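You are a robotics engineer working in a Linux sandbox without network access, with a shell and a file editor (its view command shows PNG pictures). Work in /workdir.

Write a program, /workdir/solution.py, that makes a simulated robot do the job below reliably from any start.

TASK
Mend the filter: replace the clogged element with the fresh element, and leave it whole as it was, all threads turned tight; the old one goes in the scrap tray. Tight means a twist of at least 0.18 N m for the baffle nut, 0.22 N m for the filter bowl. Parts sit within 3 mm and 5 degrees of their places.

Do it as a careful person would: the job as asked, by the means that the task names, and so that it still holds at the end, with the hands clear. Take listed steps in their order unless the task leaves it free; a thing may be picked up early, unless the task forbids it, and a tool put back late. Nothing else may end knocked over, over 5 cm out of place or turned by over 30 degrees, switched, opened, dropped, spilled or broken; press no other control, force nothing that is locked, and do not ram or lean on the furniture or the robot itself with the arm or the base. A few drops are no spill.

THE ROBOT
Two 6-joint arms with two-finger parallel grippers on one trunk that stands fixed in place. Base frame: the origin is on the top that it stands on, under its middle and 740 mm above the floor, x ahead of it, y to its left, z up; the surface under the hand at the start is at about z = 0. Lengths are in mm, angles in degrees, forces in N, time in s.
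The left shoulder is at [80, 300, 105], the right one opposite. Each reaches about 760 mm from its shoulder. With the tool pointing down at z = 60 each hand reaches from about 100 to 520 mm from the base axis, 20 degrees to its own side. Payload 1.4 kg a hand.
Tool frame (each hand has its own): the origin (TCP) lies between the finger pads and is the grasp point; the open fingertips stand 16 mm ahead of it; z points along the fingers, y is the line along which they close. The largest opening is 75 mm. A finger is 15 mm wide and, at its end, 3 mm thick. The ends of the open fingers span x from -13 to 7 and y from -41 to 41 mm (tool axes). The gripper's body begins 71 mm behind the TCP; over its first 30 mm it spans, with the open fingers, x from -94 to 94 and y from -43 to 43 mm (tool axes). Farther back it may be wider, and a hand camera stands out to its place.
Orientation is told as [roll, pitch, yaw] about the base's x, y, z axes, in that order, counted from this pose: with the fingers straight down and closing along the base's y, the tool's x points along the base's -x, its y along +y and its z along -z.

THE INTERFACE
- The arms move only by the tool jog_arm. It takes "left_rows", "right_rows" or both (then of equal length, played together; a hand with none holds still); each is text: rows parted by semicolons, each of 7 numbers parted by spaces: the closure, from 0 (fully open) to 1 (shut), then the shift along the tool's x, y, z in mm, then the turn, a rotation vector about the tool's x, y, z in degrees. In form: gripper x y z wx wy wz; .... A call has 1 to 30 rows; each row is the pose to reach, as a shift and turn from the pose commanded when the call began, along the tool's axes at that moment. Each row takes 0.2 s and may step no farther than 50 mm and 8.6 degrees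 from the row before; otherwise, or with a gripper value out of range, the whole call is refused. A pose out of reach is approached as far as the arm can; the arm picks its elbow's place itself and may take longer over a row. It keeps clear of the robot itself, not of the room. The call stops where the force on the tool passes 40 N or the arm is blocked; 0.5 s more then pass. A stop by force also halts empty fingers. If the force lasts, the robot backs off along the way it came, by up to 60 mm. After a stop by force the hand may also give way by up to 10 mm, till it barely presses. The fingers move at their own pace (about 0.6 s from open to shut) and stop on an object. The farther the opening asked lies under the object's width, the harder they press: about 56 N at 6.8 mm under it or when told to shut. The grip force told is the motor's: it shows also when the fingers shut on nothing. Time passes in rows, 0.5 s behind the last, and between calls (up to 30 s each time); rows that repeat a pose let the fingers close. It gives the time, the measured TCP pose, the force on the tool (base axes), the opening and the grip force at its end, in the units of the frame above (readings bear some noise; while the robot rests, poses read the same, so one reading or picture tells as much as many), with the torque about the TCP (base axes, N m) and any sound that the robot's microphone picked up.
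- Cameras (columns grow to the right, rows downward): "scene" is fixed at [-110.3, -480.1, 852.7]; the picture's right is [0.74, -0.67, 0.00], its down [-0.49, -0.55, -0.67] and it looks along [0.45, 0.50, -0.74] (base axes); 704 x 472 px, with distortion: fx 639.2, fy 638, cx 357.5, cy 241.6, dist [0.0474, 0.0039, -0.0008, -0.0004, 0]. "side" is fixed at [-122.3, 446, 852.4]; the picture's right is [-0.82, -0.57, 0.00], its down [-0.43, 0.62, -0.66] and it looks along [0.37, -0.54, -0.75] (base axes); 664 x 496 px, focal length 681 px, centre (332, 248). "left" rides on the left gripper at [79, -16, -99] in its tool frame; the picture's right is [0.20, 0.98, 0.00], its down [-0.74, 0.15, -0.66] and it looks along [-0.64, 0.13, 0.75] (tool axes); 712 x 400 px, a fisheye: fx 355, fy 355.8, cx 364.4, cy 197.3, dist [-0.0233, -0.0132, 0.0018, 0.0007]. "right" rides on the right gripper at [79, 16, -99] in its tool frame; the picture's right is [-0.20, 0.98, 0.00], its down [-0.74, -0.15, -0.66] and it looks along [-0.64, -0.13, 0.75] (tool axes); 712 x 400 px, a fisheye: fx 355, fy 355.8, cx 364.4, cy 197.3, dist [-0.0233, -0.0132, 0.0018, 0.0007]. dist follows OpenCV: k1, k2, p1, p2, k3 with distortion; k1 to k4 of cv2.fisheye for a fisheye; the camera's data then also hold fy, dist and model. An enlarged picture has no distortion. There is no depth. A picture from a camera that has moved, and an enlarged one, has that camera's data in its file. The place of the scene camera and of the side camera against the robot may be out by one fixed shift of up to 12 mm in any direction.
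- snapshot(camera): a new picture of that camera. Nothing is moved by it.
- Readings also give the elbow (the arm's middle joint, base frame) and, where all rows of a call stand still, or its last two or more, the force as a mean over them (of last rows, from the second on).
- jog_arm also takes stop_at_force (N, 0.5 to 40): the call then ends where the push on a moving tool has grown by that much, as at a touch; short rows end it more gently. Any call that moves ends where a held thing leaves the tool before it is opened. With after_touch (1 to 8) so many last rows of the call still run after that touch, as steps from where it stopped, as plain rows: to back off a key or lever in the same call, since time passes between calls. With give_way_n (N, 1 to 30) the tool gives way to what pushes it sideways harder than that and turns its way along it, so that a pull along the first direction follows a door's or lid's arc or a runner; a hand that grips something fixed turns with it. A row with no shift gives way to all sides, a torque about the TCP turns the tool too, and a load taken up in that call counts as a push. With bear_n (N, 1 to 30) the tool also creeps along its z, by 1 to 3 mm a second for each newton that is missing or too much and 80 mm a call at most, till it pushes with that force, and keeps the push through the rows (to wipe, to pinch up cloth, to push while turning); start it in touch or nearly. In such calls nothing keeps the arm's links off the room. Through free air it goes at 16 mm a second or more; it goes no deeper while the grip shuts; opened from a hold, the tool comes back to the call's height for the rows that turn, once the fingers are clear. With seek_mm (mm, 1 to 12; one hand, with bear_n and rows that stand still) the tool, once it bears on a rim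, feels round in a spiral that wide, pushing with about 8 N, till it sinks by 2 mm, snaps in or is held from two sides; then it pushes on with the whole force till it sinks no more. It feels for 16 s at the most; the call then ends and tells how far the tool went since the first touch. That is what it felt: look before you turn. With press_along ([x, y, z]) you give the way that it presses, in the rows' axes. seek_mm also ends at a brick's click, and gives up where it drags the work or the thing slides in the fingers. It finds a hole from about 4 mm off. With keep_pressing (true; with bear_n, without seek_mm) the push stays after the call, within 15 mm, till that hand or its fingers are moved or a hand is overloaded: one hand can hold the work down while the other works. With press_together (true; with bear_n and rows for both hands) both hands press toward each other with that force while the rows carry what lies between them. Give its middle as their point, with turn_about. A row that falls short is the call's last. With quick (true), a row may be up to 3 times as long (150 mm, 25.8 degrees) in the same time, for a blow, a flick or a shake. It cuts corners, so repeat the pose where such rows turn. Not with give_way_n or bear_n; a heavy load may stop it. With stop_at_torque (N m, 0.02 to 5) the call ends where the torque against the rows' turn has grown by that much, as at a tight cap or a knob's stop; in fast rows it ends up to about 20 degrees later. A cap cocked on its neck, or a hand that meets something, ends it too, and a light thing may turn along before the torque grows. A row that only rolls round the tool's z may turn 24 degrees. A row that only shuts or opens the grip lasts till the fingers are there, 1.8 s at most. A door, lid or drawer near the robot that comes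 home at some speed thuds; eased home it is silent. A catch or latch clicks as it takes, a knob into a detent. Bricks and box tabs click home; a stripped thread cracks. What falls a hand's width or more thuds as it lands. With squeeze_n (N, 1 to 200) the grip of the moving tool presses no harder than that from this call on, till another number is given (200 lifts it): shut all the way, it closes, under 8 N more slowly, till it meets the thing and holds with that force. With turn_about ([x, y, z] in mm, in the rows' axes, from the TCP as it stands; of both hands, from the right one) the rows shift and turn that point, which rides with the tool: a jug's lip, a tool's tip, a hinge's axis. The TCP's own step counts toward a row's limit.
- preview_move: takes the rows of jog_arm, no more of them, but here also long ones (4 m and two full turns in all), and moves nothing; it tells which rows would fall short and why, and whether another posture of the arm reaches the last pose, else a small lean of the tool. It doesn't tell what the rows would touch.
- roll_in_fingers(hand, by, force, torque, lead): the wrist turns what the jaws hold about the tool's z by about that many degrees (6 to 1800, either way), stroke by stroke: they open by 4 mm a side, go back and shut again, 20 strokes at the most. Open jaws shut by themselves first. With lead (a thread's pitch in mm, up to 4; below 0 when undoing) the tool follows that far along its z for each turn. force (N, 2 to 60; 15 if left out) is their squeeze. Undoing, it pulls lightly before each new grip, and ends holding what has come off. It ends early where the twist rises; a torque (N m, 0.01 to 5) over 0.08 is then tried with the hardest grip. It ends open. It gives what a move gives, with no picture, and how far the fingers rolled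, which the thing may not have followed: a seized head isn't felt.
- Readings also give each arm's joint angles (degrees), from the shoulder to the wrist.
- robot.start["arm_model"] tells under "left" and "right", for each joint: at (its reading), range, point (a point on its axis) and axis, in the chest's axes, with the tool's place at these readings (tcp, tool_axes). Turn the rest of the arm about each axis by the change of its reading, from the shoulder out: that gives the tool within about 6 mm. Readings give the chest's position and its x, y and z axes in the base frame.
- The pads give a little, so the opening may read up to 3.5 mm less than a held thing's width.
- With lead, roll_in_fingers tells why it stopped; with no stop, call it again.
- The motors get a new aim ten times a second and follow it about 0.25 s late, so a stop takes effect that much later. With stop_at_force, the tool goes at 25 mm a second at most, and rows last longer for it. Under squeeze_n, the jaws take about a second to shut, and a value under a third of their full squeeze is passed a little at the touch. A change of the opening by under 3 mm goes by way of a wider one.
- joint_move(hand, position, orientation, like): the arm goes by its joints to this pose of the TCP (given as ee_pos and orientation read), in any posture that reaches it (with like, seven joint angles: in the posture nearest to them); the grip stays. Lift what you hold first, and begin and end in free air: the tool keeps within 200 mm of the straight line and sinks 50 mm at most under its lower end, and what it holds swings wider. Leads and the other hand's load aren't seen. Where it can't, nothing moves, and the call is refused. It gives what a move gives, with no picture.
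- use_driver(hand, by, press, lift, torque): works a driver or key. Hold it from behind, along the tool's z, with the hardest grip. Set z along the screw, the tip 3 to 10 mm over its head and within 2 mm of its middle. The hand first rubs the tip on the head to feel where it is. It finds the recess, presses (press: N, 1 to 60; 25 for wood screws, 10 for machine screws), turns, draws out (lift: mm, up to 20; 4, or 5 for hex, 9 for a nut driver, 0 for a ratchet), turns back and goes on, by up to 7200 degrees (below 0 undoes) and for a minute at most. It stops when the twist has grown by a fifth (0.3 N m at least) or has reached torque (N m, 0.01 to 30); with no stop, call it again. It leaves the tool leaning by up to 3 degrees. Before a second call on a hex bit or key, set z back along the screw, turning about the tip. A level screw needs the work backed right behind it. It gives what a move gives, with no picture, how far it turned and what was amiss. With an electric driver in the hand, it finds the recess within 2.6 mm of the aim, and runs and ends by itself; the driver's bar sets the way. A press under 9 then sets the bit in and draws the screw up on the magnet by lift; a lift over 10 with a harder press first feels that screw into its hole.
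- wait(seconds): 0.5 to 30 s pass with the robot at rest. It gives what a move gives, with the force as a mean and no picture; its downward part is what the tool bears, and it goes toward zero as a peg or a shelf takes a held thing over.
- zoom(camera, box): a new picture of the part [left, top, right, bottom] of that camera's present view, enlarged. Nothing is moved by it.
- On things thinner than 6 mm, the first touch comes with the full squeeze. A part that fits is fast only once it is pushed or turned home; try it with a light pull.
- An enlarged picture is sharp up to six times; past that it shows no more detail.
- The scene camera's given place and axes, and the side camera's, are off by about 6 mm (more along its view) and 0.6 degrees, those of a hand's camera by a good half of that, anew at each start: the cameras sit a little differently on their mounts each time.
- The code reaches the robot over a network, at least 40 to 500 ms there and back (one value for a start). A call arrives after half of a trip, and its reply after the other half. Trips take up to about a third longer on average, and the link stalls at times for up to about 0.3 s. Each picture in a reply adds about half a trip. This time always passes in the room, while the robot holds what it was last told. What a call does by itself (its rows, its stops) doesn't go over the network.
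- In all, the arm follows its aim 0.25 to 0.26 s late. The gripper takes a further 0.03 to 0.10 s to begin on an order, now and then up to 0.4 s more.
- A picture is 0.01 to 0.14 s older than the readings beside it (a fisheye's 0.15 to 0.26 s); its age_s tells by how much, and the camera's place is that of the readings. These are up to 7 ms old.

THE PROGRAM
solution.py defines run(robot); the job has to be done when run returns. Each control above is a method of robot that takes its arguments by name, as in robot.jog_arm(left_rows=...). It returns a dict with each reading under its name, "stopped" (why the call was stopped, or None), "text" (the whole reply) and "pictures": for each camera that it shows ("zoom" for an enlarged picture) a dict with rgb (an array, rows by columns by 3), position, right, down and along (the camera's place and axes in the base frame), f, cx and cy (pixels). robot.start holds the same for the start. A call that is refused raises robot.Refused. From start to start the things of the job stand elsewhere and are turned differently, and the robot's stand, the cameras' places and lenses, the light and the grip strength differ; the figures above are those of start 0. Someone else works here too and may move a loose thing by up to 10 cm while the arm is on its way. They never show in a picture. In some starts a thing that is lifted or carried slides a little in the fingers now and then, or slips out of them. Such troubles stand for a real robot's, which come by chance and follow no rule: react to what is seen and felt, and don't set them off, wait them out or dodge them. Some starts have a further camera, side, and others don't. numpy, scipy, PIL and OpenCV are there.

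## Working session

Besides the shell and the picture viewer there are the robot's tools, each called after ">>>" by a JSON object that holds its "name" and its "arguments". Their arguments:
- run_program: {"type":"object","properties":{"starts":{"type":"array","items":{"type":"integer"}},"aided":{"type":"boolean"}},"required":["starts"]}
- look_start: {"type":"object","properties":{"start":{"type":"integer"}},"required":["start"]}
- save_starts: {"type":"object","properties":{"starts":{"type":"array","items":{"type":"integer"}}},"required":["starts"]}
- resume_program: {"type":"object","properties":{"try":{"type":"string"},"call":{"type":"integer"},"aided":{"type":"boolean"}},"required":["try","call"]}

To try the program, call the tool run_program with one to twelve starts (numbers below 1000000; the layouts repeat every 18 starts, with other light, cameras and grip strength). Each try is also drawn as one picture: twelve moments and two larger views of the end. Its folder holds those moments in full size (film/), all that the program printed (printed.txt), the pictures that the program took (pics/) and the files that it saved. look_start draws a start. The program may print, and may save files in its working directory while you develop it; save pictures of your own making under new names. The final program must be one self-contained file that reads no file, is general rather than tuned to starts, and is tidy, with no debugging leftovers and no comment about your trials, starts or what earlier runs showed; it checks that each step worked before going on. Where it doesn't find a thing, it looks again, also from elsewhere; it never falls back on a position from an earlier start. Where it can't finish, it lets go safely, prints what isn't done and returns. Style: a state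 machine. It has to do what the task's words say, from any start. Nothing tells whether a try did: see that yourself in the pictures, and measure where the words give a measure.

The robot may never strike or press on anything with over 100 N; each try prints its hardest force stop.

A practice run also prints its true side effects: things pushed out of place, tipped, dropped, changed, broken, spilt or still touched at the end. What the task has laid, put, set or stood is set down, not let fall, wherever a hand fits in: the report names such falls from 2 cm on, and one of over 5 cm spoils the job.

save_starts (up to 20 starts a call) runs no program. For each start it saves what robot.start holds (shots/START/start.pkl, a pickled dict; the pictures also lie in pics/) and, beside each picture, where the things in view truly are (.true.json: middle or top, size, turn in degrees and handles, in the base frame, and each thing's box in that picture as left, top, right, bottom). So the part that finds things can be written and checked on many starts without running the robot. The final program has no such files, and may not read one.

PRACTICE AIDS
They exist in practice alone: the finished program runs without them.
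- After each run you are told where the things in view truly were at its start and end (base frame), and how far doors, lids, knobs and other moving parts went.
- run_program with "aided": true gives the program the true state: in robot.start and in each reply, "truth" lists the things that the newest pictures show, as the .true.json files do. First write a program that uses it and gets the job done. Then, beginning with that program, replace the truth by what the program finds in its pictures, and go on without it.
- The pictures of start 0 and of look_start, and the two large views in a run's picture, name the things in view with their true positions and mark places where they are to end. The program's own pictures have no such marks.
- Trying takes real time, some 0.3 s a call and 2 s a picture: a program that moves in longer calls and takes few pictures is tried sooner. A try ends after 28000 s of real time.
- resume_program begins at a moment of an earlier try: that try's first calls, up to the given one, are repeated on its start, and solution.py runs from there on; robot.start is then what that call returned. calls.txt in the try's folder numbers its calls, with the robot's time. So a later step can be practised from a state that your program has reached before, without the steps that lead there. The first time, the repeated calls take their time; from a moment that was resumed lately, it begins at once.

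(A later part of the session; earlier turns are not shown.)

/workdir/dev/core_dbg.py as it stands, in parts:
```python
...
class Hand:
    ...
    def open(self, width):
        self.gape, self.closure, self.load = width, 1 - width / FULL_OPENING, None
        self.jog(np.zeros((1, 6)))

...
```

>>> {"name": "run_program", "arguments": {"starts": [312,313,314,315,316,317,318,319,320,321,322,323], "aided": false}}

```text
start 312: the program ran to its end; ended at 762 s after 429 calls; force stops 0; side effects: none; picture: runs/050_start312/film.png
truly, at the start (base frame, mm): fresh element middle [366.0, -116.0, 20.0], turned 38.0 degrees; baffle nut middle [280.0, -10.0, 99.0], turned -90.0 degrees; filter bowl middle [280.0, -10.0, 99.0], turned -90.0 degrees; clogged element middle [280.0, -10.0, 70.0], turned -90.0 degrees; scrap tray top [290.0, 210.0, 4.0], turned -90.0 degrees; scrap tray middle [290.0, 210.0, 13.0], turned -90.0 degrees; leaflet middle [583.0, -7.0, 133.0], turned -82.0 degrees
truly, at the end (base frame, mm): fresh element middle [279.0, -10.0, 70.0], turned 61.0 degrees; baffle nut middle [280.0, -10.0, 99.0], turned -3.0 degrees; filter bowl middle [280.0, -10.0, 99.0], turned 0.0 degrees; clogged element middle [295.0, 210.0, 24.0], turned -57.0 degrees; scrap tray top [290.0, 210.0, 4.0], turned -90.0 degrees; scrap tray middle [290.0, 210.0, 13.0], turned -90.0 degrees
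The filter is mended.

start 313: the program ran to its end; ended at 726 s after 413 calls; force stops 0; side effects: none; picture: runs/050_start313/film.png
truly, at the start (base frame, mm): fresh element middle [398.0, -97.0, 20.0], turned -66.0 degrees; baffle nut middle [280.0, -110.0, 99.0], turned -90.0 degrees; filter bowl middle [280.0, -110.0, 99.0], turned -90.0 degrees; clogged element middle [280.0, -110.0, 70.0], turned -90.0 degrees; scrap tray top [290.0, 110.0, 4.0], turned -90.0 degrees; leaflet middle [554.0, -220.0, 133.0], turned -91.0 degrees; scrap tray middle [290.0, 110.0, 13.0], turned -90.0 degrees
truly, at the end (base frame, mm): fresh element middle [280.0, -110.0, 70.0], turned -65.0 degrees; baffle nut middle [280.0, -110.0, 99.0], turned 12.0 degrees; filter bowl middle [280.0, -110.0, 99.0], turned 52.0 degrees; clogged element middle [292.0, 112.0, 24.0], turned -72.0 degrees; scrap tray top [290.0, 110.0, 4.0], turned -90.0 degrees; scrap tray middle [290.0, 110.0, 13.0], turned -90.0 degrees; leaflet middle [554.0, -220.0, 133.0], turned -91.0 degrees
The filter is mended.

start 314: the program ran to its end; ended at 727 s after 414 calls; force stops 0; side effects: none; picture: runs/050_start314/film.png
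truly, at the start (base frame, mm): fresh element middle [224.0, -116.0, 20.0], turned 2.0 degrees; baffle nut middle [280.0, -10.0, 99.0], turned -90.0 degrees; filter bowl middle [280.0, -10.0, 99.0], turned -90.0 degrees; clogged element middle [280.0, -10.0, 70.0], turned -90.0 degrees; scrap tray top [290.0, 210.0, 4.0], turned -90.0 degrees; scrap tray middle [290.0, 210.0, 13.0], turned -90.0 degrees; leaflet middle [529.0, 96.0, 133.0], turned -72.0 degrees
truly, at the end (base frame, mm): fresh element middle [279.0, -10.0, 70.0], turned 6.0 degrees; baffle nut middle [280.0, -10.0, 99.0], turned 26.0 degrees; filter bowl middle [280.0, -10.0, 99.0], turned -34.0 degrees; clogged element middle [294.0, 211.0, 24.0], turned -58.0 degrees; scrap tray top [290.0, 210.0, 4.0], turned -90.0 degrees; scrap tray middle [290.0, 210.0, 13.0], turned -90.0 degrees; leaflet middle [529.0, 96.0, 133.0], turned -72.0 degrees
The filter is mended.

start 315: the program ran to its end; ended at 711 s after 421 calls; force stops 0; side effects: none; picture: runs/050_start315/film.png
truly, at the start (base frame, mm): fresh element middle [265.0, -134.0, 20.0], turned -141.0 degrees; baffle nut middle [280.0, -10.0, 99.0], turned -90.0 degrees; filter bowl middle [280.0, -10.0, 99.0], turned -90.0 degrees; clogged element middle [280.0, -10.0, 70.0], turned -90.0 degrees; scrap tray top [290.0, 210.0, 4.0], turned -90.0 degrees; scrap tray middle [290.0, 210.0, 13.0], turned -90.0 degrees; leaflet middle [498.0, -35.0, 133.0], turned -90.0 degrees
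truly, at the end (base frame, mm): fresh element middle [280.0, -9.0, 70.0], turned -125.0 degrees; baffle nut middle [280.0, -10.0, 99.0], turned 0.0 degrees; filter bowl middle [280.0, -10.0, 99.0], turned -1.0 degrees; clogged element middle [287.0, 212.0, 24.0], turned -57.0 degrees; scrap tray top [290.0, 210.0, 4.0], turned -90.0 degrees; scrap tray middle [290.0, 210.0, 13.0], turned -90.0 degrees
The filter is mended.

start 316: the program ran to its end; ended at 755 s after 430 calls; force stops 0; side effects: none; picture: runs/050_start316/film.png
truly, at the start (base frame, mm): fresh element middle [174.0, -126.0, 20.0], turned -112.0 degrees; baffle nut middle [230.0, -10.0, 99.0], turned -90.0 degrees; filter bowl middle [230.0, -10.0, 99.0], turned -90.0 degrees; clogged element middle [230.0, -10.0, 70.0], turned -90.0 degrees; scrap tray top [240.0, 210.0, 4.0], turned -90.0 degrees; scrap tray middle [240.0, 210.0, 13.0], turned -90.0 degrees; leaflet middle [470.0, 7.0, 133.0], turned -86.0 degrees
truly, at the end (base frame, mm): fresh element middle [230.0, -10.0, 70.0], turned -106.0 degrees; baffle nut middle [230.0, -10.0, 99.0], turned -8.0 degrees; filter bowl middle [230.0, -10.0, 99.0], turned 48.0 degrees; clogged element middle [246.0, 210.0, 24.0], turned -55.0 degrees; scrap tray top [240.0, 210.0, 4.0], turned -90.0 degrees; scrap tray middle [240.0, 210.0, 13.0], turned -90.0 degrees
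The filter is mended.

start 317: the program ran to its end; ended at 882 s after 417 calls; force stops 0; side effects: none; picture: runs/050_start317/film.png
truly, at the start (base frame, mm): fresh element middle [146.0, -235.0, 20.0], turned -163.0 degrees; baffle nut middle [180.0, -60.0, 99.0], turned -90.0 degrees; filter bowl middle [180.0, -60.0, 99.0], turned -90.0 degrees; clogged element middle [180.0, -60.0, 70.0], turned -90.0 degrees; scrap tray top [190.0, 160.0, 4.0], turned -90.0 degrees; leaflet middle [455.0, -118.0, 133.0], turned -85.0 degrees; scrap tray middle [190.0, 160.0, 13.0], turned -90.0 degrees
truly, at the end (base frame, mm): fresh element middle [180.0, -59.0, 70.0], turned -96.0 degrees; baffle nut middle [180.0, -60.0, 99.0], turned 6.0 degrees; filter bowl middle [180.0, -60.0, 99.0], turned 52.0 degrees; clogged element middle [191.0, 159.0, 24.0], turned -63.0 degrees; scrap tray top [190.0, 160.0, 4.0], turned -90.0 degrees; scrap tray middle [190.0, 160.0, 13.0], turned -90.0 degrees; leaflet middle [455.0, -118.0, 133.0], turned -85.0 degrees
The filter is mended.

start 318: the program ran to its end; ended at 777 s after 427 calls; force stops 0; side effects: none; picture: runs/050_start318/film.png
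truly, at the start (base frame, mm): fresh element middle [168.0, -110.0, 20.0], turned 66.0 degrees; baffle nut middle [230.0, 40.0, 99.0], turned -90.0 degrees; filter bowl middle [230.0, 40.0, 99.0], turned -90.0 degrees; clogged element middle [230.0, 40.0, 70.0], turned -90.0 degrees; scrap tray top [240.0, 260.0, 4.0], turned -90.0 degrees; scrap tray middle [240.0, 260.0, 13.0], turned -90.0 degrees; leaflet middle [492.0, -83.0, 133.0], turned -84.0 degrees
truly, at the end (base frame, mm): fresh element middle [230.0, 39.0, 70.0], turned 70.0 degrees; baffle nut middle [230.0, 40.0, 99.0], turned 9.0 degrees; filter bowl middle [230.0, 40.0, 99.0], turned 93.0 degrees; clogged element middle [244.0, 260.0, 24.0], turned -45.0 degrees; scrap tray top [240.0, 260.0, 4.0], turned -90.0 degrees; scrap tray middle [240.0, 260.0, 13.0], turned -90.0 degrees
The filter is mended.

start 319: the program ran to its end; ended at 806 s after 427 calls; force stops 0; side effects: none; picture: runs/050_start319/film.png
truly, at the start (base frame, mm): fresh element middle [163.0, -80.0, 20.0], turned 19.0 degrees; baffle nut middle [280.0, -110.0, 99.0], turned -90.0 degrees; filter bowl middle [280.0, -110.0, 99.0], turned -90.0 degrees; clogged element middle [280.0, -110.0, 70.0], turned -90.0 degrees; scrap tray top [290.0, 110.0, 4.0], turned -90.0 degrees; scrap tray middle [290.0, 110.0, 13.0], turned -90.0 degrees; leaflet middle [626.0, -180.0, 133.0], turned -84.0 degrees
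truly, at the end (base frame, mm): fresh element middle [280.0, -109.0, 70.0], turned -4.0 degrees; baffle nut middle [280.0, -110.0, 99.0], turned -8.0 degrees; filter bowl middle [280.0, -110.0, 99.0], turned 54.0 degrees; clogged element middle [294.0, 116.0, 24.0], turned -71.0 degrees; scrap tray top [290.0, 110.0, 4.0], turned -90.0 degrees; scrap tray middle [290.0, 110.0, 13.0], turned -90.0 degrees
The filter is mended.

start 320: the program ran to its end; ended at 723 s after 418 calls; force stops 0; side effects: none; picture: runs/050_start320/film.png
truly, at the start (base frame, mm): fresh element middle [355.0, 11.0, 20.0], turned -61.0 degrees; baffle nut middle [280.0, -60.0, 99.0], turned -90.0 degrees; filter bowl middle [280.0, -60.0, 99.0], turned -90.0 degrees; clogged element middle [280.0, -60.0, 70.0], turned -90.0 degrees; scrap tray top [290.0, 160.0, 4.0], turned -90.0 degrees; scrap tray middle [290.0, 160.0, 13.0], turned -90.0 degrees; leaflet middle [536.0, -121.0, 133.0], turned -90.0 degrees
truly, at the end (base frame, mm): fresh element middle [280.0, -60.0, 70.0], turned -20.0 degrees; baffle nut middle [280.0, -60.0, 99.0], turned -2.0 degrees; filter bowl middle [280.0, -60.0, 99.0], turned 53.0 degrees; clogged element middle [289.0, 162.0, 24.0], turned -63.0 degrees; scrap tray top [290.0, 160.0, 4.0], turned -90.0 degrees; scrap tray middle [290.0, 160.0, 13.0], turned -90.0 degrees
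The filter is mended.

start 321: the program ran to its end; ended at 783 s after 425 calls; force stops 0; side effects: none; picture: runs/050_start321/film.png
truly, at the start (base frame, mm): fresh element middle [224.0, -187.0, 20.0], turned -71.0 degrees; baffle nut middle [230.0, -60.0, 99.0], turned -90.0 degrees; filter bowl middle [230.0, -60.0, 99.0], turned -90.0 degrees; clogged element middle [230.0, -60.0, 70.0], turned -90.0 degrees; scrap tray top [240.0, 160.0, 4.0], turned -90.0 degrees; leaflet middle [490.0, -196.0, 133.0], turned -96.0 degrees; scrap tray middle [240.0, 160.0, 13.0], turned -90.0 degrees
truly, at the end (base frame, mm): fresh element middle [229.0, -60.0, 70.0], turned -38.0 degrees; baffle nut middle [230.0, -60.0, 99.0], turned -8.0 degrees; filter bowl middle [230.0, -60.0, 99.0], turned 57.0 degrees; clogged element middle [246.0, 157.0, 24.0], turned -65.0 degrees; scrap tray top [240.0, 160.0, 4.0], turned -90.0 degrees; scrap tray middle [240.0, 160.0, 13.0], turned -90.0 degrees; leaflet middle [490.0, -196.0, 133.0], turned -96.0 degrees
The filter is mended.

start 322: the program ran to its end; ended at 711 s after 420 calls; force stops 0; side effects: none; picture: runs/050_start322/film.png
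truly, at the start (base frame, mm): fresh element middle [397.0, -87.0, 20.0], turned -129.0 degrees; baffle nut middle [280.0, -110.0, 99.0], turned -90.0 degrees; filter bowl middle [280.0, -110.0, 99.0], turned -90.0 degrees; clogged element middle [280.0, -110.0, 70.0], turned -90.0 degrees; scrap tray top [290.0, 110.0, 4.0], turned -90.0 degrees; scrap tray middle [290.0, 110.0, 13.0], turned -90.0 degrees; leaflet middle [591.0, -10.0, 133.0], turned -107.0 degrees
truly, at the end (base frame, mm): fresh element middle [281.0, -110.0, 70.0], turned -127.0 degrees; baffle nut middle [280.0, -110.0, 99.0], turned -10.0 degrees; filter bowl middle [280.0, -110.0, 99.0], turned 51.0 degrees; clogged element middle [293.0, 115.0, 24.0], turned -71.0 degrees; scrap tray top [290.0, 110.0, 4.0], turned -90.0 degrees; scrap tray middle [290.0, 110.0, 13.0], turned -90.0 degrees
The filter is mended.

start 323: the program ran to its end; ended at 769 s after 460 calls; force stops 0; side effects: none; picture: runs/050_start323/film.png
truly, at the start (base frame, mm): fresh element middle [137.0, -254.0, 20.0], turned -75.0 degrees; baffle nut middle [280.0, -60.0, 99.0], turned -90.0 degrees; filter bowl middle [280.0, -60.0, 99.0], turned -90.0 degrees; clogged element middle [280.0, -60.0, 70.0], turned -90.0 degrees; scrap tray top [290.0, 160.0, 4.0], turned -90.0 degrees; scrap tray middle [290.0, 160.0, 13.0], turned -90.0 degrees; leaflet middle [606.0, -99.0, 133.0], turned -96.0 degrees
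truly, at the end (base frame, mm): fresh element middle [279.0, -60.0, 70.0], turned -116.0 degrees; baffle nut middle [280.0, -60.0, 99.0], turned -66.0 degrees; filter bowl middle [280.0, -60.0, 99.0], turned 40.0 degrees; clogged element middle [289.0, 162.0, 24.0], turned -64.0 degrees; scrap tray top [290.0, 160.0, 4.0], turned -90.0 degrees; scrap tray middle [290.0, 160.0, 13.0], turned -90.0 degrees
The filter is mended.
```

```bash
cd /workdir; cat dev/scan.sh; for s in runs/050_*; do echo "== $s"; cat $s/printed.txt; done; ls runs/050_start323; grep -n "roll_in" runs/050_start323/calls.txt | cut -c1-260
```

```text
#!/bin/bash
# scan.sh RUN : anything unusual in the logs of a batch
for f in /workdir/runs/$(printf %03d $1)_start*/log.txt; do s=$(basename $(dirname $f)); grep -E "SETBACK|sound|miss|(look_at|gauge|correct) .*False|look_at.* !| find " $f | sed -E 's/ +/ /g; s/\[ /[/g; s/ [RL]\[.*Mz-?[0-9.]+//' | cut -c1-${2:-130} | head -${3:-6} | sed "s/^/${s#*start}: /"; done
== runs/050_start312
The filter is mended.
== runs/050_start313
The filter is mended.
== runs/050_start314
The filter is mended.
== runs/050_start315
The filter is mended.
== runs/050_start316
The filter is mended.
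== runs/050_start317
The filter is mended.
== runs/050_start318
The filter is mended.
== runs/050_start319
The filter is mended.
== runs/050_start320
The filter is mended.
== runs/050_start321
The filter is mended.
== runs/050_start322
The filter is mended.
== runs/050_start323
The filter is mended.
calls.txt
film
film.png
pics
printed.txt
solution.py
```

View /workdir/runs/050_start323/film.png

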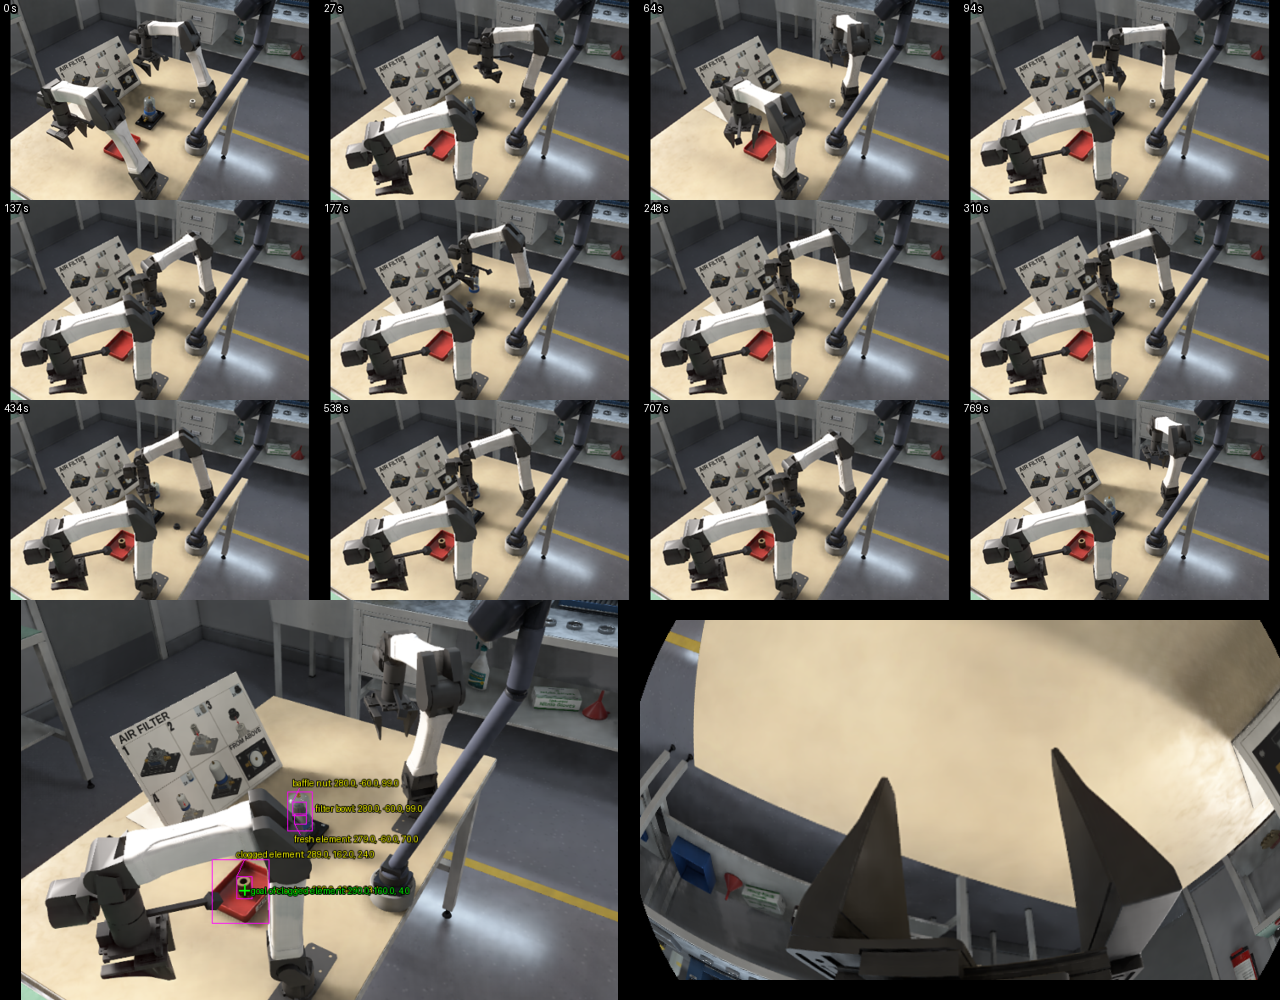

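```bash
cd /workdir; head -5 runs/050_start323/calls.txt | cut -c1-250; wc -l runs/050_start323/calls.txt; sed -n 1,400p dev/src/06_job.py
```

```text
1 2.1 s preview_move
2 6.3 s jog_arm
3 6.5 s preview_move
4 10.7 s jog_arm
5 10.9 s preview_move
460 runs/050_start323/calls.txt
# ---------------------------------------------------------------- the job

class State(Enum):
    SURVEY = "find the filter, the scrap tray and the fresh element"
    REMOVE_BOWL = "take the filter bowl off"
    REMOVE_NUT = "take the baffle nut off"
    SCRAP_CLOGGED = "put the clogged element in the scrap tray"
    FIT_FRESH = "put the fresh element in"
    FIT_NUT = "screw the baffle nut on tight"
    FIT_BOWL = "screw the filter bowl on tight"
    CHECK_TRAY = "see that the clogged element is still in the scrap tray"
    DONE = "nothing"


ATTEMPTS = 8
FIRM_SQUEEZE = 50.0
GUARD_FORCE = 20.0
SAG = 1.5  # how far a hand that comes down to the table overshoots
FILTER_BOX = grid([-52, 52], [-78, 78], [0, 20])


def fixed_view(picture):
    return View(picture, camera_frame(picture))


def round_about(hand, target, height, leeway):
    """Poses on all sides of the way down to a target."""
    levels = [hand.within_reach(raised(target, share * height)) for share in (0.8, 0.4)] + [target]
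    return np.concatenate([pose(leeway * heading(np.arange(0, 360, 90.0))) @ level for level in levels])


class Job:
    """The state machine. A state that meets a setback is entered again and goes on from where things stand."""

    def __init__(self, robot):
        self.robot = robot
        self.hands = [Hand(robot, side) for side in ("right", "left")]
        self.scene = Scene(self.hands)
        self.last_grip, self.failures = None, Counter()
        self.dropped_on_filter = None  # a part that was last known to be over the stem
        self.made_room = set()         # pairs of parts of which one was moved out of the other's way
        self.states = {State.SURVEY: self.survey, State.REMOVE_BOWL: self.remove_bowl,
                       State.REMOVE_NUT: self.remove_nut, State.SCRAP_CLOGGED: self.scrap_clogged,
                       State.FIT_FRESH: self.fit_fresh, State.FIT_NUT: self.fit_nut,
                       State.FIT_BOWL: self.fit_bowl, State.CHECK_TRAY: self.check_tray}

    def run(self):
        state, setbacks, last_setback = State.SURVEY, Counter(), None
        while state is not State.DONE and setbacks[state] < ATTEMPTS:
            try:
                if last_setback and state is not State.SURVEY:
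                    self.recover(last_setback)
                state, last_setback = self.states[state](), None
            except (Setback, self.robot.Refused) as setback:
                last_setback = setback
                setbacks[state] += 1
                self.failures[self.last_grip] += 1
                print(f"Setback in '{state.value}': {setback}")
        self.withdraw()
        left = [s.value for s in list(State)[list(State).index(state):-1]]
        print("Not done: " + "; ".join(left) if left else "The filter is mended.")

    # ------------------------------------------------------------ the states

    def survey(self):
        scene = self.scene
        if scene.leaflet.frame is None:
            scene.find_leaflet(map(fixed_view, self.robot.start["pictures"].values()), pose(510 * X), 210, 12)
        for hand in self.hands:
            self.rest(hand, 50)
        views = []
        for hand in self.hands:
            views += self.look_round(hand)
            self.calibrate(hand)
        if views:
            scene.find_leaflet(views, scene.leaflet.frame, 42, 6)
        for thing in (scene.tray, scene.fresh):
            if thing.frame is None:
                self.find(thing)
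        return State.REMOVE_BOWL

    def remove_bowl(self):
        self.set_aside(self.scene.bowl)
        return State.REMOVE_NUT

    def remove_nut(self):
        self.set_aside(self.scene.nut)
        return State.SCRAP_CLOGGED

    def scrap_clogged(self):
        self.scrap(self.scene.clogged)
        return State.FIT_FRESH

    def fit_fresh(self):
        part = self.scene.fresh
        if not part.mounted:
            hand = self.put_on(part)
            self.let_go(hand)
            if not self.sits_on_filter(hand, part):
                self.lose(part)
                raise Setback("the fresh element is not on its seat")
        return State.FIT_NUT

    def fit_nut(self):
        self.screw_on(self.scene.nut)
        return State.FIT_BOWL

    def fit_bowl(self):
        self.screw_on(self.scene.bowl)
        return State.CHECK_TRAY

    def check_tray(self):
        self.scrap(self.scene.clogged)
        return State.DONE

    def free_hands(self):
        """Open the fingers that carry nothing."""
        for hand in self.hands:
            if hand.closure > 0.9 and (not hand.load or hand.load.mounted):
                self.let_go(hand)

    def carriers(self):
        return [hand for hand in self.hands if hand.load and not hand.load.mounted]

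    def recover(self, setback):
        """After a setback, empty the hands and find whatever has gone astray."""
        self.free_hands()
        for hand in self.carriers():
            self.scene.gauge(hand)
        if isinstance(setback, Obstacle):
            self.review()
        for hand in self.carriers():
            self.park(hand)
        for thing in (self.scene.tray, *self.scene.parts):
            if thing.frame is None:
                self.find(thing)

    def withdraw(self):
        """Set down what is still carried, on bare table if that can be done, and take the hands away."""
        def attempt(step, *hand):
            try:
                step(*hand)
            except (Setback, self.robot.Refused) as setback:
                print(f"Setback in withdrawing: {setback}")

        for step in (self.park, self.park, self.touch_down, self.let_go):
            for hand in self.carriers():
                attempt(step, hand)
        attempt(self.free_hands)
        for hand in self.hands:
            attempt(self.rest, hand)

    # ------------------------------------------------------------ moving

    def lose(self, part):
        """Note that a part is no longer where it was."""
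        over_stem = np.linalg.norm((part.middle - self.scene.on_axis(0))[:2]) < 60
        part.mounted, part.frame, self.dropped_on_filter = False, None, part if over_stem else None

    def check(self, hand, stopped):
        """Raise a setback if a move was stopped or the load has left the fingers."""
        part = hand.load
        if part and (hand.opening < part.width - 6 or "left the tool" in (stopped or "")):
            hand.load = None
            if not part.mounted:
                self.lose(part)
            raise Setback(f"the {part.name} has slipped out of the fingers")
        if stopped:
            raise Setback(f"the {hand.side} hand was stopped: {stopped}")

    def move(self, hand, tools, **options):
        """Go through poses in free air; a hand that does not get to the last one backs off the way it came."""
        way = np.array([hand.tool, *tools])
        stopped = hand.follow(tools, **options)
        self.check(hand, stopped if "left the tool" in (stopped or "") else None)
        if stopped:
            gaps = np.linalg.norm((way - hand.tool)[:, :3, 3], axis=1)
            hand.go(way[np.argmax(gaps < max(gaps.min() + 1, 60))], 10)
            raise Obstacle(f"the {hand.side} hand has stopped {gaps[-1]:.0f} mm short")

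    def travel(self, hand, goal, wanted=16.0, then=()):
        """Bring a hand to a pose round whatever is in the way; tells whether there was a way."""
        goal = hand.within_reach(goal)
        way = self.scene.route(hand, goal, wanted, then)
        if way is not None and np.abs(difference(goal, hand.tool)).max() > 3:
            self.move(hand, way)
        return way is not None

    def rest(self, hand, wanted=30.0):
        if np.abs(difference(hand.rest, hand.tool)).max() < 30 or self.travel(hand, hand.rest, wanted):
            return
        if not any(self.travel(hand, lookout, wanted) for lookout in hand.lookouts) or not self.travel(hand, hand.rest):
            raise Setback(f"the {hand.side} hand finds no way back")

    def use(self, hand):
        """Send the other hand out of the way."""
        for other in self.hands:
            if other is not hand:
                self.rest(other)

    def approach(self, stances, height, opening=None, wanted=16.0):
        """Bring a hand over the first of some stances that the robot can get down to; gives that stance."""
        for leeway, stance in product((7, 2), stances):
            hand, target = stance.hand, stance.frame @ stance.hold
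            self.use(hand)
            if "no clear posture" not in hand.preview(target[None]):
                if opening and abs(hand.opening - opening) > 3:
                    hand.open(opening)
                if self.travel(hand, raised(target, height), wanted, round_about(hand, target, height, leeway)):
                    return stance
        raise NoWay("no hand can get there")

    def lift(self, hand, height):
        self.move(hand, hand.between(hand.tool, hand.within_reach(raised(hand.tool, height)), 10))

    # ------------------------------------------------------------ looking

    def look_round(self, hand):
        """From a hand's lookouts, find its fingers, its errors and the things on the table; gives the views."""
        scene = self.scene
        self.use(hand)
        if not hand.find_fingers([hand.zoom(apply(hand.tool, finger_edges(hand.opening)[:, :3] * 1.1))
                                  for lookout in hand.lookouts[::-1] if self.travel(hand, lookout, 40)]):
            raise Setback(f"the {hand.side} camera does not show the fingers")
        views = []
        for view in self.lookout_views(hand):
            if scene.filter.frame is None:
                if not scene.spot(view, scene.filter, GOOD_FIT, whole_filter_edges):
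                    continue
                for part in scene.assembly()[1:]:
                    scene.mount(part)
            if scene.correct(hand, view, whole_filter_edges):
                views.append(view)
            for thing in (scene.tray, scene.fresh):
                if thing.frame is None:
                    scene.spot(view, thing)
        return views

    def lookout_views(self, hand):
        self.use(hand)
        return (hand.snapshot() for lookout in hand.lookouts if self.travel(hand, lookout, 40))

    def look_down_at(self, hand, point, back, aside=0):
        """Bring a hand's camera to look down at a point; tells whether it could."""
        azimuth = hand.azimuth(point)
        viewpoint = hand.within_reach(tool_pose(point - back * heading(azimuth + aside / 2), azimuth + aside))
        self.use(hand)
        return self.scene.clearance(hand, viewpoint[None], FULL_OPENING)[0] > 20 and self.travel(hand, viewpoint, 30)

    def hover_over(self, point):
        """Bring the handier camera over a point on the table; gives that hand, or None."""
        hands = sorted(self.hands, key=lambda hand: abs(np.linalg.norm(point - hand.chain.base) - 300))
        return next((hand for hand in hands if self.look_down_at(hand, point * [1, 1, 0] + 130 * Z, 60)), None)

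    def calibrate(self, hand):
        """Look at the filter closely and from several sides."""
        if self.scene.filter.frame is None:
            raise Setback("the filter is not to be seen")
        seen = [self.take_bearings(hand, whole_filter_edges) for back, aside in ((130, 0), (85, -50), (85, 50))
                if self.look_down_at(hand, self.scene.on_axis(150), back, aside)]
        if not any(seen):
            raise Setback(f"the {hand.side} hand does not see the filter")

    def take_bearings(self, hand, edges=None):
        margin = 1 + np.sqrt(hand.tool_spread().diagonal()[:2].max()) / 15
        return self.scene.correct(hand, hand.zoom(apply(self.scene.filter.frame, FILTER_BOX * margin)), edges)

    def sits_on_filter(self, hand, part):
        """Tell whether a hand that is by the filter sees a part on it."""
        view = hand.zoom(apply(self.scene.filter.frame, np.r_[FILTER_BOX, part.skin() + part.seat * Z]))
        self.scene.correct(hand, view)
        level = self.scene.level_on_filter(view, part)
        return level is not None and level < part.seat + 12

    def close_view(self, hand, point, size):
        return hand.zoom(point + grid([-size, size], [-size, size], [-20, 30]))

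    def look_at(self, hand, thing):
        """Look for a thing where it should be; tells whether it still is there, and finds it if not."""
        scene, before, place = self.scene, thing.frame, thing.middle
        view = self.close_view(hand, place, 1.5 * thing.blob.radius + 20)
        if scene.confirm(view, thing):
            scene.ruled_out[thing].clear()
            return True
        thing.frame = None
        if scene.spot(view, thing) or scene.spot(hand.snapshot(), thing):
            return np.abs(difference(thing.frame, before)).max() < 10
        scene.ruled_out[thing].append(place * [1, 1, 0])
        self.find(thing)
        return False

    def wide_views(self):
        for hand in self.hands:
            yield from self.lookout_views(hand)
        for hand in self.hands:
            self.rest(hand)
        for camera in self.robot.start["pictures"].keys() - {"left", "right"}:
            yield fixed_view(self.robot.snapshot(camera=camera)["pictures"][camera])

    def review(self):
        """See where the loose parts are now."""
        unseen, views = self.scene.loose_parts(), self.wide_views()
        while unseen and (view := next(views, None)):
            unseen = [part for part in unseen if not self.scene.spot(view, part)]

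    def find(self, thing):
        """Search for a thing: on the filter, in wide views, then closely wherever they show a patch like it."""
        scene, patches = self.scene, []
        if thing is self.dropped_on_filter:
            hand = min(self.hands, key=lambda hand: np.linalg.norm(hand.tool[:3, 3] - scene.on_axis(0)))
            if self.look_down_at(hand, scene.on_axis(160), 70) and self.sits_on_filter(hand, thing):
                thing.backed_off = thing.thread.whole if thing.thread else 0.0
                scene.mount(thing)
                return
        for view in self.wide_views():
            if scene.spot(view, thing):
                return
            patches += enumerate(scene.patches(view, thing)[:3])
        seen = []
        for _, patch in sorted(patches, key=lambda ranked_patch: ranked_patch[0]):
            if len(seen) < 8 and all(np.linalg.norm(patch - other) > 40 for other in seen):
                seen.append(patch)
                hand = self.hover_over(patch)
                if hand and scene.spot(self.close_view(hand, patch + 20 * Z, 80), thing, GOOD_FIT + 0.05):
                    return
        scene.ruled_out[thing].clear()
        raise Setback(f"the {thing.name} is not to be seen")

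    # ------------------------------------------------------------ taking and placing

    def grips(self, part, destination):
        """The ways to take a part up, best first; those that do not serve at its destination count for less."""
        scene, stances = self.scene, []
        if part.fallen:
            return ranked(stance for hand in self.hands for stance in scene.fallen_stances(hand, part))
        foot = part.frame[:3, 3]
        for hand, tilt in product(self.hands, TILTS):
            hold = part.hold(tilt)
            here = scene.stances(hand, part, hold, foot)
            there = here and scene.stances(hand, part, hold, destination)
            reach = np.linalg.norm([foot, destination] - hand.chain.base, axis=1).mean()
            penalty = 0.09 * abs(tilt) + 0.008 * reach + 3 * self.failures[part, hand, tilt] + (0 if there else 9)
            ceiling = min(there[0].merit, ROOMY) if there else ROOMY
            stances += [stance._replace(merit=min(stance.merit, ceiling) + 0.01 * stance.merit - penalty)
                        for stance in here]
        return ranked(stances)

    def reach_for(self, part, destination):
        """Bring a hand's open fingers over a part; gives the stance."""
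        stance = self.approach(self.grips(part, destination), part.lift, part.opening)
        self.last_grip = part, stance.hand, round(tilt_of(stance.hold))
        return stance

    def descend_on(self, hand, part, grasp):
        self.move(hand, hand.between(hand.tool, hand.within_reach(raised(grasp, 0.7 * part.lift)), 10))
        self.move(hand, hand.between(hand.tool, grasp, 5), stop_at_force=GUARD_FORCE)

    def grip(self, hand, part, grasp, squeeze):
        """Shut the fingers on a part that they are round."""
        hand.settle(grasp, 2.5 if part.mounted else 1.5)
        hand.close(squeeze)
        if abs(hand.opening - (part.waist[1] if part.fallen else part.width)) > 3.5:
            raise Setback(f"the grip on the {part.name} is {hand.opening:.0f} mm wide")
        across = hand.tool[:3, 1]
        hand.take(part, pose(across * (across @ (hand.tool - part.frame)[:3, 3])) @ part.frame)

    def grip_mounted(self, part, destination):
        """Grip a part that is on the filter; gives the stance."""
        self.scene.mount(part)
        stance = self.reach_for(part, destination)
        hand, grasp = stance.hand, stance.frame @ stance.hold
        if not self.take_bearings(hand):
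            raise Setback(f"the {hand.side} hand does not see the filter")
        self.descend_on(hand, part, grasp)
        self.take_bearings(hand)
        self.grip(hand, part, grasp, part.squeeze)
        return stance

    def pick_up(self, part, destination):
        """Take a part from the table, unless it is found not to be where it was."""
        stance, before = self.reach_for(part, destination), part.frame
        hand = stance.hand
        if self.look_at(hand, part):
            part.frame = part.frame @ np.linalg.inv(before) @ stance.frame
            grasp = raised(part.frame @ stance.hold, SAG)
            way = round_about(hand, grasp, part.lift, 2)
            if hand.passes(way) == len(way):
                self.descend_on(hand, part, grasp)
                self.grip(hand, part, grasp, part.squeeze)
                self.lift(hand, 40)
                self.scene.gauge(hand)

    def fetch(self, part, destination):
        """Get a part into a hand, with a hold that serves at its destination; gives the hand."""
        for _ in range(12):
            hand = self.scene.holder(part)
            if part.mounted:
                self.lift_off(self.grip_mounted(part, destination).hand)
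            elif not hand:
                try:
```

```bash
cd /workdir; sed -n 400,620p dev/src/06_job.py; cat dev/undo.py
```

```text
                try:
                    self.pick_up(part, destination)
                except NoWay:
                    if not self.make_room(part):
                        self.scene.ruled_out[part].append(part.middle * [1, 1, 0])
                        self.lose(part)
                        raise
            elif abs(excess_tilt(hand.hold)) > 8 or not self.scene.stances(hand, part, hand.hold, destination):
                self.park(hand)
            else:
                return hand
        raise Setback(f"no hand can carry the {part.name} to its place")

    def lift_off(self, hand):
        """Lift a loose part clear of the filter."""
        part = hand.load
        part.mounted = False
        for _ in range(3):
            if part.frame[2, 3] > part.clear - 3:
                return
            self.lift(hand, part.clear - part.frame[2, 3] + 1)
            self.scene.gauge(hand)

    def touch_down(self, hand):
        """Let the load sink gently until it rests on something."""
        for _ in range(6):
            before = hand.tool[2, 3]
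            self.check(hand, hand.jog(np.zeros((10, 6)), **hand.bear(4))["stopped"])
            if before - hand.tool[2, 3] < 18:
                return

    def lower(self, hand, frame, leeway=4.0):
        """Bring the load down until it rests at about a pose; gives how much higher it rests."""
        near = raised(frame, leeway) @ hand.hold
        self.move(hand, hand.between(hand.tool, near, 8), stop_at_force=GUARD_FORCE)
        hand.settle(near, 1.0)
        self.touch_down(hand)
        return hand.load.frame[2, 3] - frame[2, 3]

    def let_go(self, hand):
        """Open the fingers and draw them up clear of what they held."""
        part = hand.load
        hand.open(hand.gape)
        if part and part.mounted:
            self.scene.mount(part)
        self.lift(hand, part.lift if part else 45)

    def set_down(self, hand, frame):
        part = hand.load
        if not self.scene.gauge(hand):
            self.lower(hand, frame, part.slide)
        elif self.lower(hand, frame) > 9:
            self.lift(hand, 40)
            raise Obstacle(f"something lies under the {part.name}")
        self.let_go(hand)
        part.frame = upright(frame[:3, 3] * [1, 1, 0])
        self.look_at(hand, part)

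    def park(self, hand):
        """Set the load down as nearly upright as the fingers can lean; it rights itself when let go."""
        leaning = pose(axes=rotation(excess_tilt(hand.hold) * Y))
        leaning = raised(leaning, -apply(leaning, hand.load.skin())[:, 2].min())
        stances = self.scene.parking(hand, leaning @ hand.hold)
        self.set_down(hand, self.approach(stances, 35).frame @ leaning)

    def make_room(self, part):
        """Move a near neighbour away from a part that no hand can get at; tells whether there was one."""
        gaps = {other: np.linalg.norm(other.middle - part.middle) for other in self.scene.loose_parts()
                if other is not part and (other, part) not in self.made_room}
        other = min(gaps, key=gaps.get, default=None)
        if other is None or gaps[other] > 200:
            return False
        self.pick_up(other, other.frame[:3, 3] * [1, 1, 0])
        if hand := self.scene.holder(other):
            self.made_room.add((other, part))
            self.park(hand)
        return True

    def scrap(self, part):
        """Put a part in the scrap tray, unless a close look shows that it is there."""
        scene = self.scene
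        for _ in range(5):
            if scene.in_tray(part):
                hand = self.hover_over(part.middle)
                if hand and self.look_at(hand, scene.tray) and self.look_at(hand, part) and scene.in_tray(part):
                    return
            else:
                hand = self.fetch(part, scene.tray_floor())
                stance = self.approach(scene.stances(hand, part, hand.hold, scene.tray_floor()), 60)
                if self.look_at(hand, scene.tray):
                    self.set_down(hand, upright(scene.tray_floor(), yaw_of(stance.frame)))
        raise Setback(f"the {part.name} is not in the scrap tray")

    def put_on(self, part):
        """Bring a part down over the stem until it rests on its seat or on its thread; gives the hand."""
        scene, seat = self.scene, self.scene.on_axis(part.seat)
        hand = self.fetch(part, seat)
        stances = scene.stances(hand, part, hand.hold, seat)
        _, _, home, hold = self.approach(stances, part.clear - part.seat, wanted=16 + part.height / 4)
        scene.gauge(hand)
        if np.linalg.norm(difference(hand.hold, hold)[3:]) > 10:
            raise Setback(f"the {part.name} has swung in the fingers")
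        if not self.take_bearings(hand):
            raise Setback(f"the {hand.side} hand does not see the filter")
        hand.settle(hand.within_reach(raised(home, part.clear - part.seat) @ hand.hold), 1.5)
        part.backed_off = part.thread.whole if part.thread else 0.0
        if self.lower(hand, raised(home, part.level - part.seat)) > (7 if part.thread else 11):
            self.lift_off(hand)
            raise Setback(f"the {part.name} does not go down on the filter")
        part.mounted = True
        return hand

    # ------------------------------------------------------------ threads

    def turn(self, hand, yaw, step=7.9, **options):
        """Turn the gripped part along its thread until the tool has a yaw; gives why it stopped, or None."""
        part, start = hand.load, hand.yaw
        turns = np.linspace(0, yaw - start, int(np.ceil(abs(yaw - start) / step)) + 1)[1:]
        rises = np.outer(turns / 360 * part.thread.pitch, Z)
        tools = displacement(np.c_[rises, np.outer(turns, Z)], self.scene.on_axis(0)) @ hand.tool
        stopped = hand.follow(tools, quick=step > 8, **options)
        part.backed_off += hand.yaw - start
        self.check(hand, None)
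        return stopped

    def regrip(self, hand, hold, yaw, squeeze, look):
        """Let go of a part on the filter, swing round it and grip it again."""
        part = hand.load
        hand.open(part.opening)
        self.scene.mount(part)
        grasps = upright(part.frame[:3, 3], np.linspace(hand.yaw, yaw, int(abs(yaw - hand.yaw) / 22) + 2)[1:]) @ hold
        self.check(hand, hand.follow(grasps, hold=2, quick=True))
        if look:
            self.take_bearings(hand)
        self.grip(hand, part, grasps[-1], squeeze)

    def comes_up(self, hand):
        """Pull lightly at the gripped part; tells whether it follows."""
        before = hand.tool[2, 3]
        self.check(hand, hand.go(raised(hand.tool, 12), 5, hold=2))
        if hand.tool[2, 3] - before > 3.5:
            return True
        self.check(hand, hand.go(raised(hand.tool, -12), 10))
        return False

    def set_aside(self, part):
        hand = self.unscrew(part) if part.mounted else self.scene.holder(part)
        if hand:
            self.park(hand)

    def unscrew(self, part):
        """Turn a part back stroke by stroke until it comes off; gives the hand."""
        _, hand, _, hold = self.grip_mounted(part, self.scene.on_axis(part.seat))
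        low, high, _ = self.scene.stroke(hand, part, hold)
        blocked = False
        for count in range(int(2 * part.thread.whole / (high - low))):
            nearly_off = part.backed_off > 0.9 * part.thread.whole
            if (nearly_off or blocked) and self.comes_up(hand):
                self.lift_off(hand)
                return hand
            if count:
                self.regrip(hand, hold, low, part.squeeze, count % 6 == 0)
            if count or nearly_off:
                blocked = self.turn(hand, high, 15, stop_at_torque=0.25)
            else:
                self.check(hand, self.turn(hand, high))
        raise Setback(f"the {part.name} does not come off")

    def screw_on(self, part):
        """Set a part on its thread, run it down stroke by stroke and tighten it."""
        scene, whole = self.scene, part.thread.whole
        hand = self.grip_mounted(part, scene.on_axis(part.seat)).hand if part.mounted else self.put_on(part)
        hold = part.hold(tilt_of(hand.hold))
        low, high, _ = scene.stroke(hand, part, hold)
        if part.backed_off > whole - 90:
            if hand.yaw < low + 40:
                self.regrip(hand, hold, high, part.squeeze, False)
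            self.check(hand, self.turn(hand, low, **hand.bear(4)))
            if self.comes_up(hand):
                self.lift_off(hand)
                raise Setback(f"the thread of the {part.name} has not caught")
        frictions = [0.0]
        for count in range(int(2 * whole / (high - low))):
            self.regrip(hand, hold, high, part.squeeze, count % 6 == 0)
            near = part.backed_off < high - low + 120
            if not self.turn(hand, low, 7.9 if near else 15, stop_at_torque=0.1 if near else 0.2):
                frictions.append(hand.twist)
            elif self.tighten(hand, hold, min((low + high) / 2 + 40, high), np.median(frictions)):
                jammed = part.backed_off > whole / 3
                self.let_go(hand)
                if jammed:
                    self.unscrew(part)
                    raise Setback(f"the {part.name} has jammed short of its seat")
                return
        raise Setback(f"the {part.name} does not come tight")

    def tighten(self, hand, hold, yaw, friction):
        """Turn a seated part on in small steps; tells whether the twist has risen to what is wanted."""
        part = hand.load
        self.regrip(hand, hold, yaw, FIRM_SQUEEZE, False)
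        twists = []
        for _ in range(24):
            self.check(hand, self.turn(hand, hand.yaw - 3.5, hold=3))
            twists.append(hand.twist - max(friction, 0.0))
            wanted = max(part.thread.torque, np.mean(twists[:2]) + 0.12)
            if np.mean(twists[-2:]) > wanted or twists[-1] > wanted + 0.08:
                return True
        return False


def run(robot):
    Job(robot).run()

# ---- practice only: measure the twist needed to undo each thread, before and after the job
def breakaway(J,part,tag):
    S=J.scene; _,hand,_,hold=J.grip_mounted(part,S.on_axis(part.seat)); hand.close(FIRM_SQUEEZE); tw=[]
    for _ in range(26):
        J.turn(hand,hand.yaw+3.0,hold=3); tw.append(-hand.twist)
    free=np.median(tw[-6:]); peak=np.convolve(tw,[.5,.5],'valid').max()
    _print('UNDO',tag,part.name,'peak %.2f free %.2f net %.2f |'%(peak,free,peak-free),' '.join('%.0f'%(100*t) for t in tw)); J.let_go(hand)
_run=Job.run
def job_run(J):
    S=J.scene; rb,rn=J.states[State.REMOVE_BOWL],J.states[State.REMOVE_NUT]
    def first(f,part):
        def g():
            if not hasattr(part,'done'): part.done=1; breakaway(J,part,'before')
            return f()
        return g
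    J.states[State.REMOVE_BOWL]=first(rb,S.bowl); J.states[State.REMOVE_NUT]=first(rn,S.nut)
    _run(J); J.robot.wait(seconds=20); S.bowl.backed_off=S.nut.backed_off=0.0
    breakaway(J,S.bowl,'after'); J.set_aside(S.bowl); breakaway(J,S.nut,'after'); J.withdraw()
Job.run=job_run
```

```bash
cd /workdir; python3 - <<'E'
import itertools
for s in (323,322):
    rows=[l.split() for l in open(f'runs/050_start{s}/calls.txt')]
    out=[]
    for r in rows:
        k={'preview_move':'p','jog_arm':'j','zoom':'Z','snapshot':'S','wait':'w','roll_in_fingers':'R'}.get(r[3],'?')
        out.append(k)
    print(s)
    for i in range(0,len(out),50): print(i+1,rows[i][1],''.join(out[i:i+50]))
E
ls runs/050_start323/pics | tr '\n' ' '
```

```text
323
1 2.1 pjpjpjZpjZpjZpSpjSpjSpjZpjZpjZpjpjZpjZpjZpSpjSpjSp
51 70.6 jZpjZpjZpjjpppjjZjjZjjjjjjjjjjjjjjjjjjjjjjjjjjjjjZ
101 163.3 jjjjZppjjZjjjjZpjpjZjjZjjjjjjjjjjjjjjjjjjjjjjjjjZj
151 262.4 jjjjjjjjjjjjjjjjjjjjjjjjjjjjjZjjjppjZjjjjZpjjpjpjj
201 357.9 ZjjZjjZppjZZjjjjZpjZZpjpjpjZppppjppppppppppppppppp
251 404.6 ppppppjZpjjjjZpppjZZjjjjjjZpjpjZpjjjjZpppjZZjjjjjj
301 470.2 jjjjjZjjjjjjjjjjjjjjjjjjjjjjjjjjjjjjZjjjjjjjjjjjjj
351 573.0 jjjjjjjjjjjjjjjjjjjjjjjjjjjjjjjjpjpjZpjjjjZppppjjZ
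401 653.4 ZjjjjjjjjjjZjjjjjjjjjjjjjjjjjjjjjjjjjjjjjjjjjjjjjj
451 752.4 ppjjpjZZpj
322
1 1.8 pjpjpjZpjZpjZpSpjSpjSpjZpjZpjZppjpjZpjZpjZpSpjSpjS
51 61.3 pjZpjZpjZpjjpppjjZjjZjjjjjjjjjjjjjjjjjjjjjjjjjjjjZ
101 155.1 jjjjZppjZjjjjZpjpjZjjZjjjjjjjjjjjjjjjjjjjjjjjjjjjZ
151 248.1 jjjjjjjjjjjjjjjjjjjjjjjjjjjjZjjjjppjZjjjjjjZpjpjZj
201 336.9 jZjjZppjZZjjjjjjjZpjjpjZZpjppjjZppjZpjjjjjjZpppjZZ
251 407.4 jjjjjjZpjpjZpjjjjZpppjjZZjjjjjjjjZjjjjjjjjjjjjjjjj
301 492.6 jjjjjjjjZjjjjjjjjjjjjjjjjjjjjjjjjjjjjjjjjjjjjjpjpj
351 588.6 ZpjjjjjjZppppjZZjjjjjjjjjZjjjjjjjjjjjjjjjjjjjjjjjj
401 681.1 jjjjjjjjjjppjjpjZZpj
000_left.json 000_left.png 000_right.json 000_right.png 000_scene.json 000_scene.png 000_side.json 000_side.png 009_zoom.json 009_zoom.png 012_zoom.json 012_zoom.png 016_zoom.json 016_zoom.png 018_right.json 018_right.png 022_right.json 022_right.png 025_right.json 025_right.png 029_zoom.json 029_zoom.png 032_zoom.json 032_zoom.png 036_zoom.json 036_zoom.png 042_zoom.json 042_zoom.png 046_zoom.json 046_zoom.png 049_zoom.json 049_zoom.png 051_left.json 051_left.png 055_left.json 055_left.png 059_left.json 059_left.png 063_zoom.json 063_zoom.png 066_zoom.json 066_zoom.png 070_zoom.json 070_zoom.png 081_zoom.json 081_zoom.png 085_zoom.json 085_zoom.png 122_zoom.json 122_zoom.png 128_zoom.json 128_zoom.png 134_zoom.json 134_zoom.png 140_zoom.json 140_zoom.png 145_zoom.json 145_zoom.png 149_zoom.json 149_zoom.png 179_zoom.json 179_zoom.png 214_zoom.json 214_zoom.png 222_zoom.json 222_zoom.png 227_zoom.json 227_zoom.png 237_zoom.json 237_zoom.png 240_zoom.json 240_zoom.png 244_zoom.json 244_zoom.png 248_zoom.json 248_zoom.png 249_zoom.json 249_zoom.png 254_zoom.json 254_zoom.png 257_zoom.json 257_zoom.png 258_zoom.json 258_zoom.png 266_zoom.json 266_zoom.png 297_zoom.json 297_zoom.png 303_zoom.json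 303_zoom.png 308_zoom.json 308_zoom.png 309_zoom.json 309_zoom.png 317_zoom.json 317_zoom.png 322_zoom.json 322_zoom.png 328_zoom.json 328_zoom.png 333_zoom.json 333_zoom.png 334_zoom.json 334_zoom.png 347_zoom.json 347_zoom.png 381_zoom.json 381_zoom.png 434_zoom.json 434_zoom.png 440_zoom.json 440_zoom.png 447_zoom.json 447_zoom.png 448_zoom.json 448_zoom.png 460_zoom.json 460_zoom.png 507_zoom.json 507_zoom.png 508_zoom.json 508_zoom.png 
```

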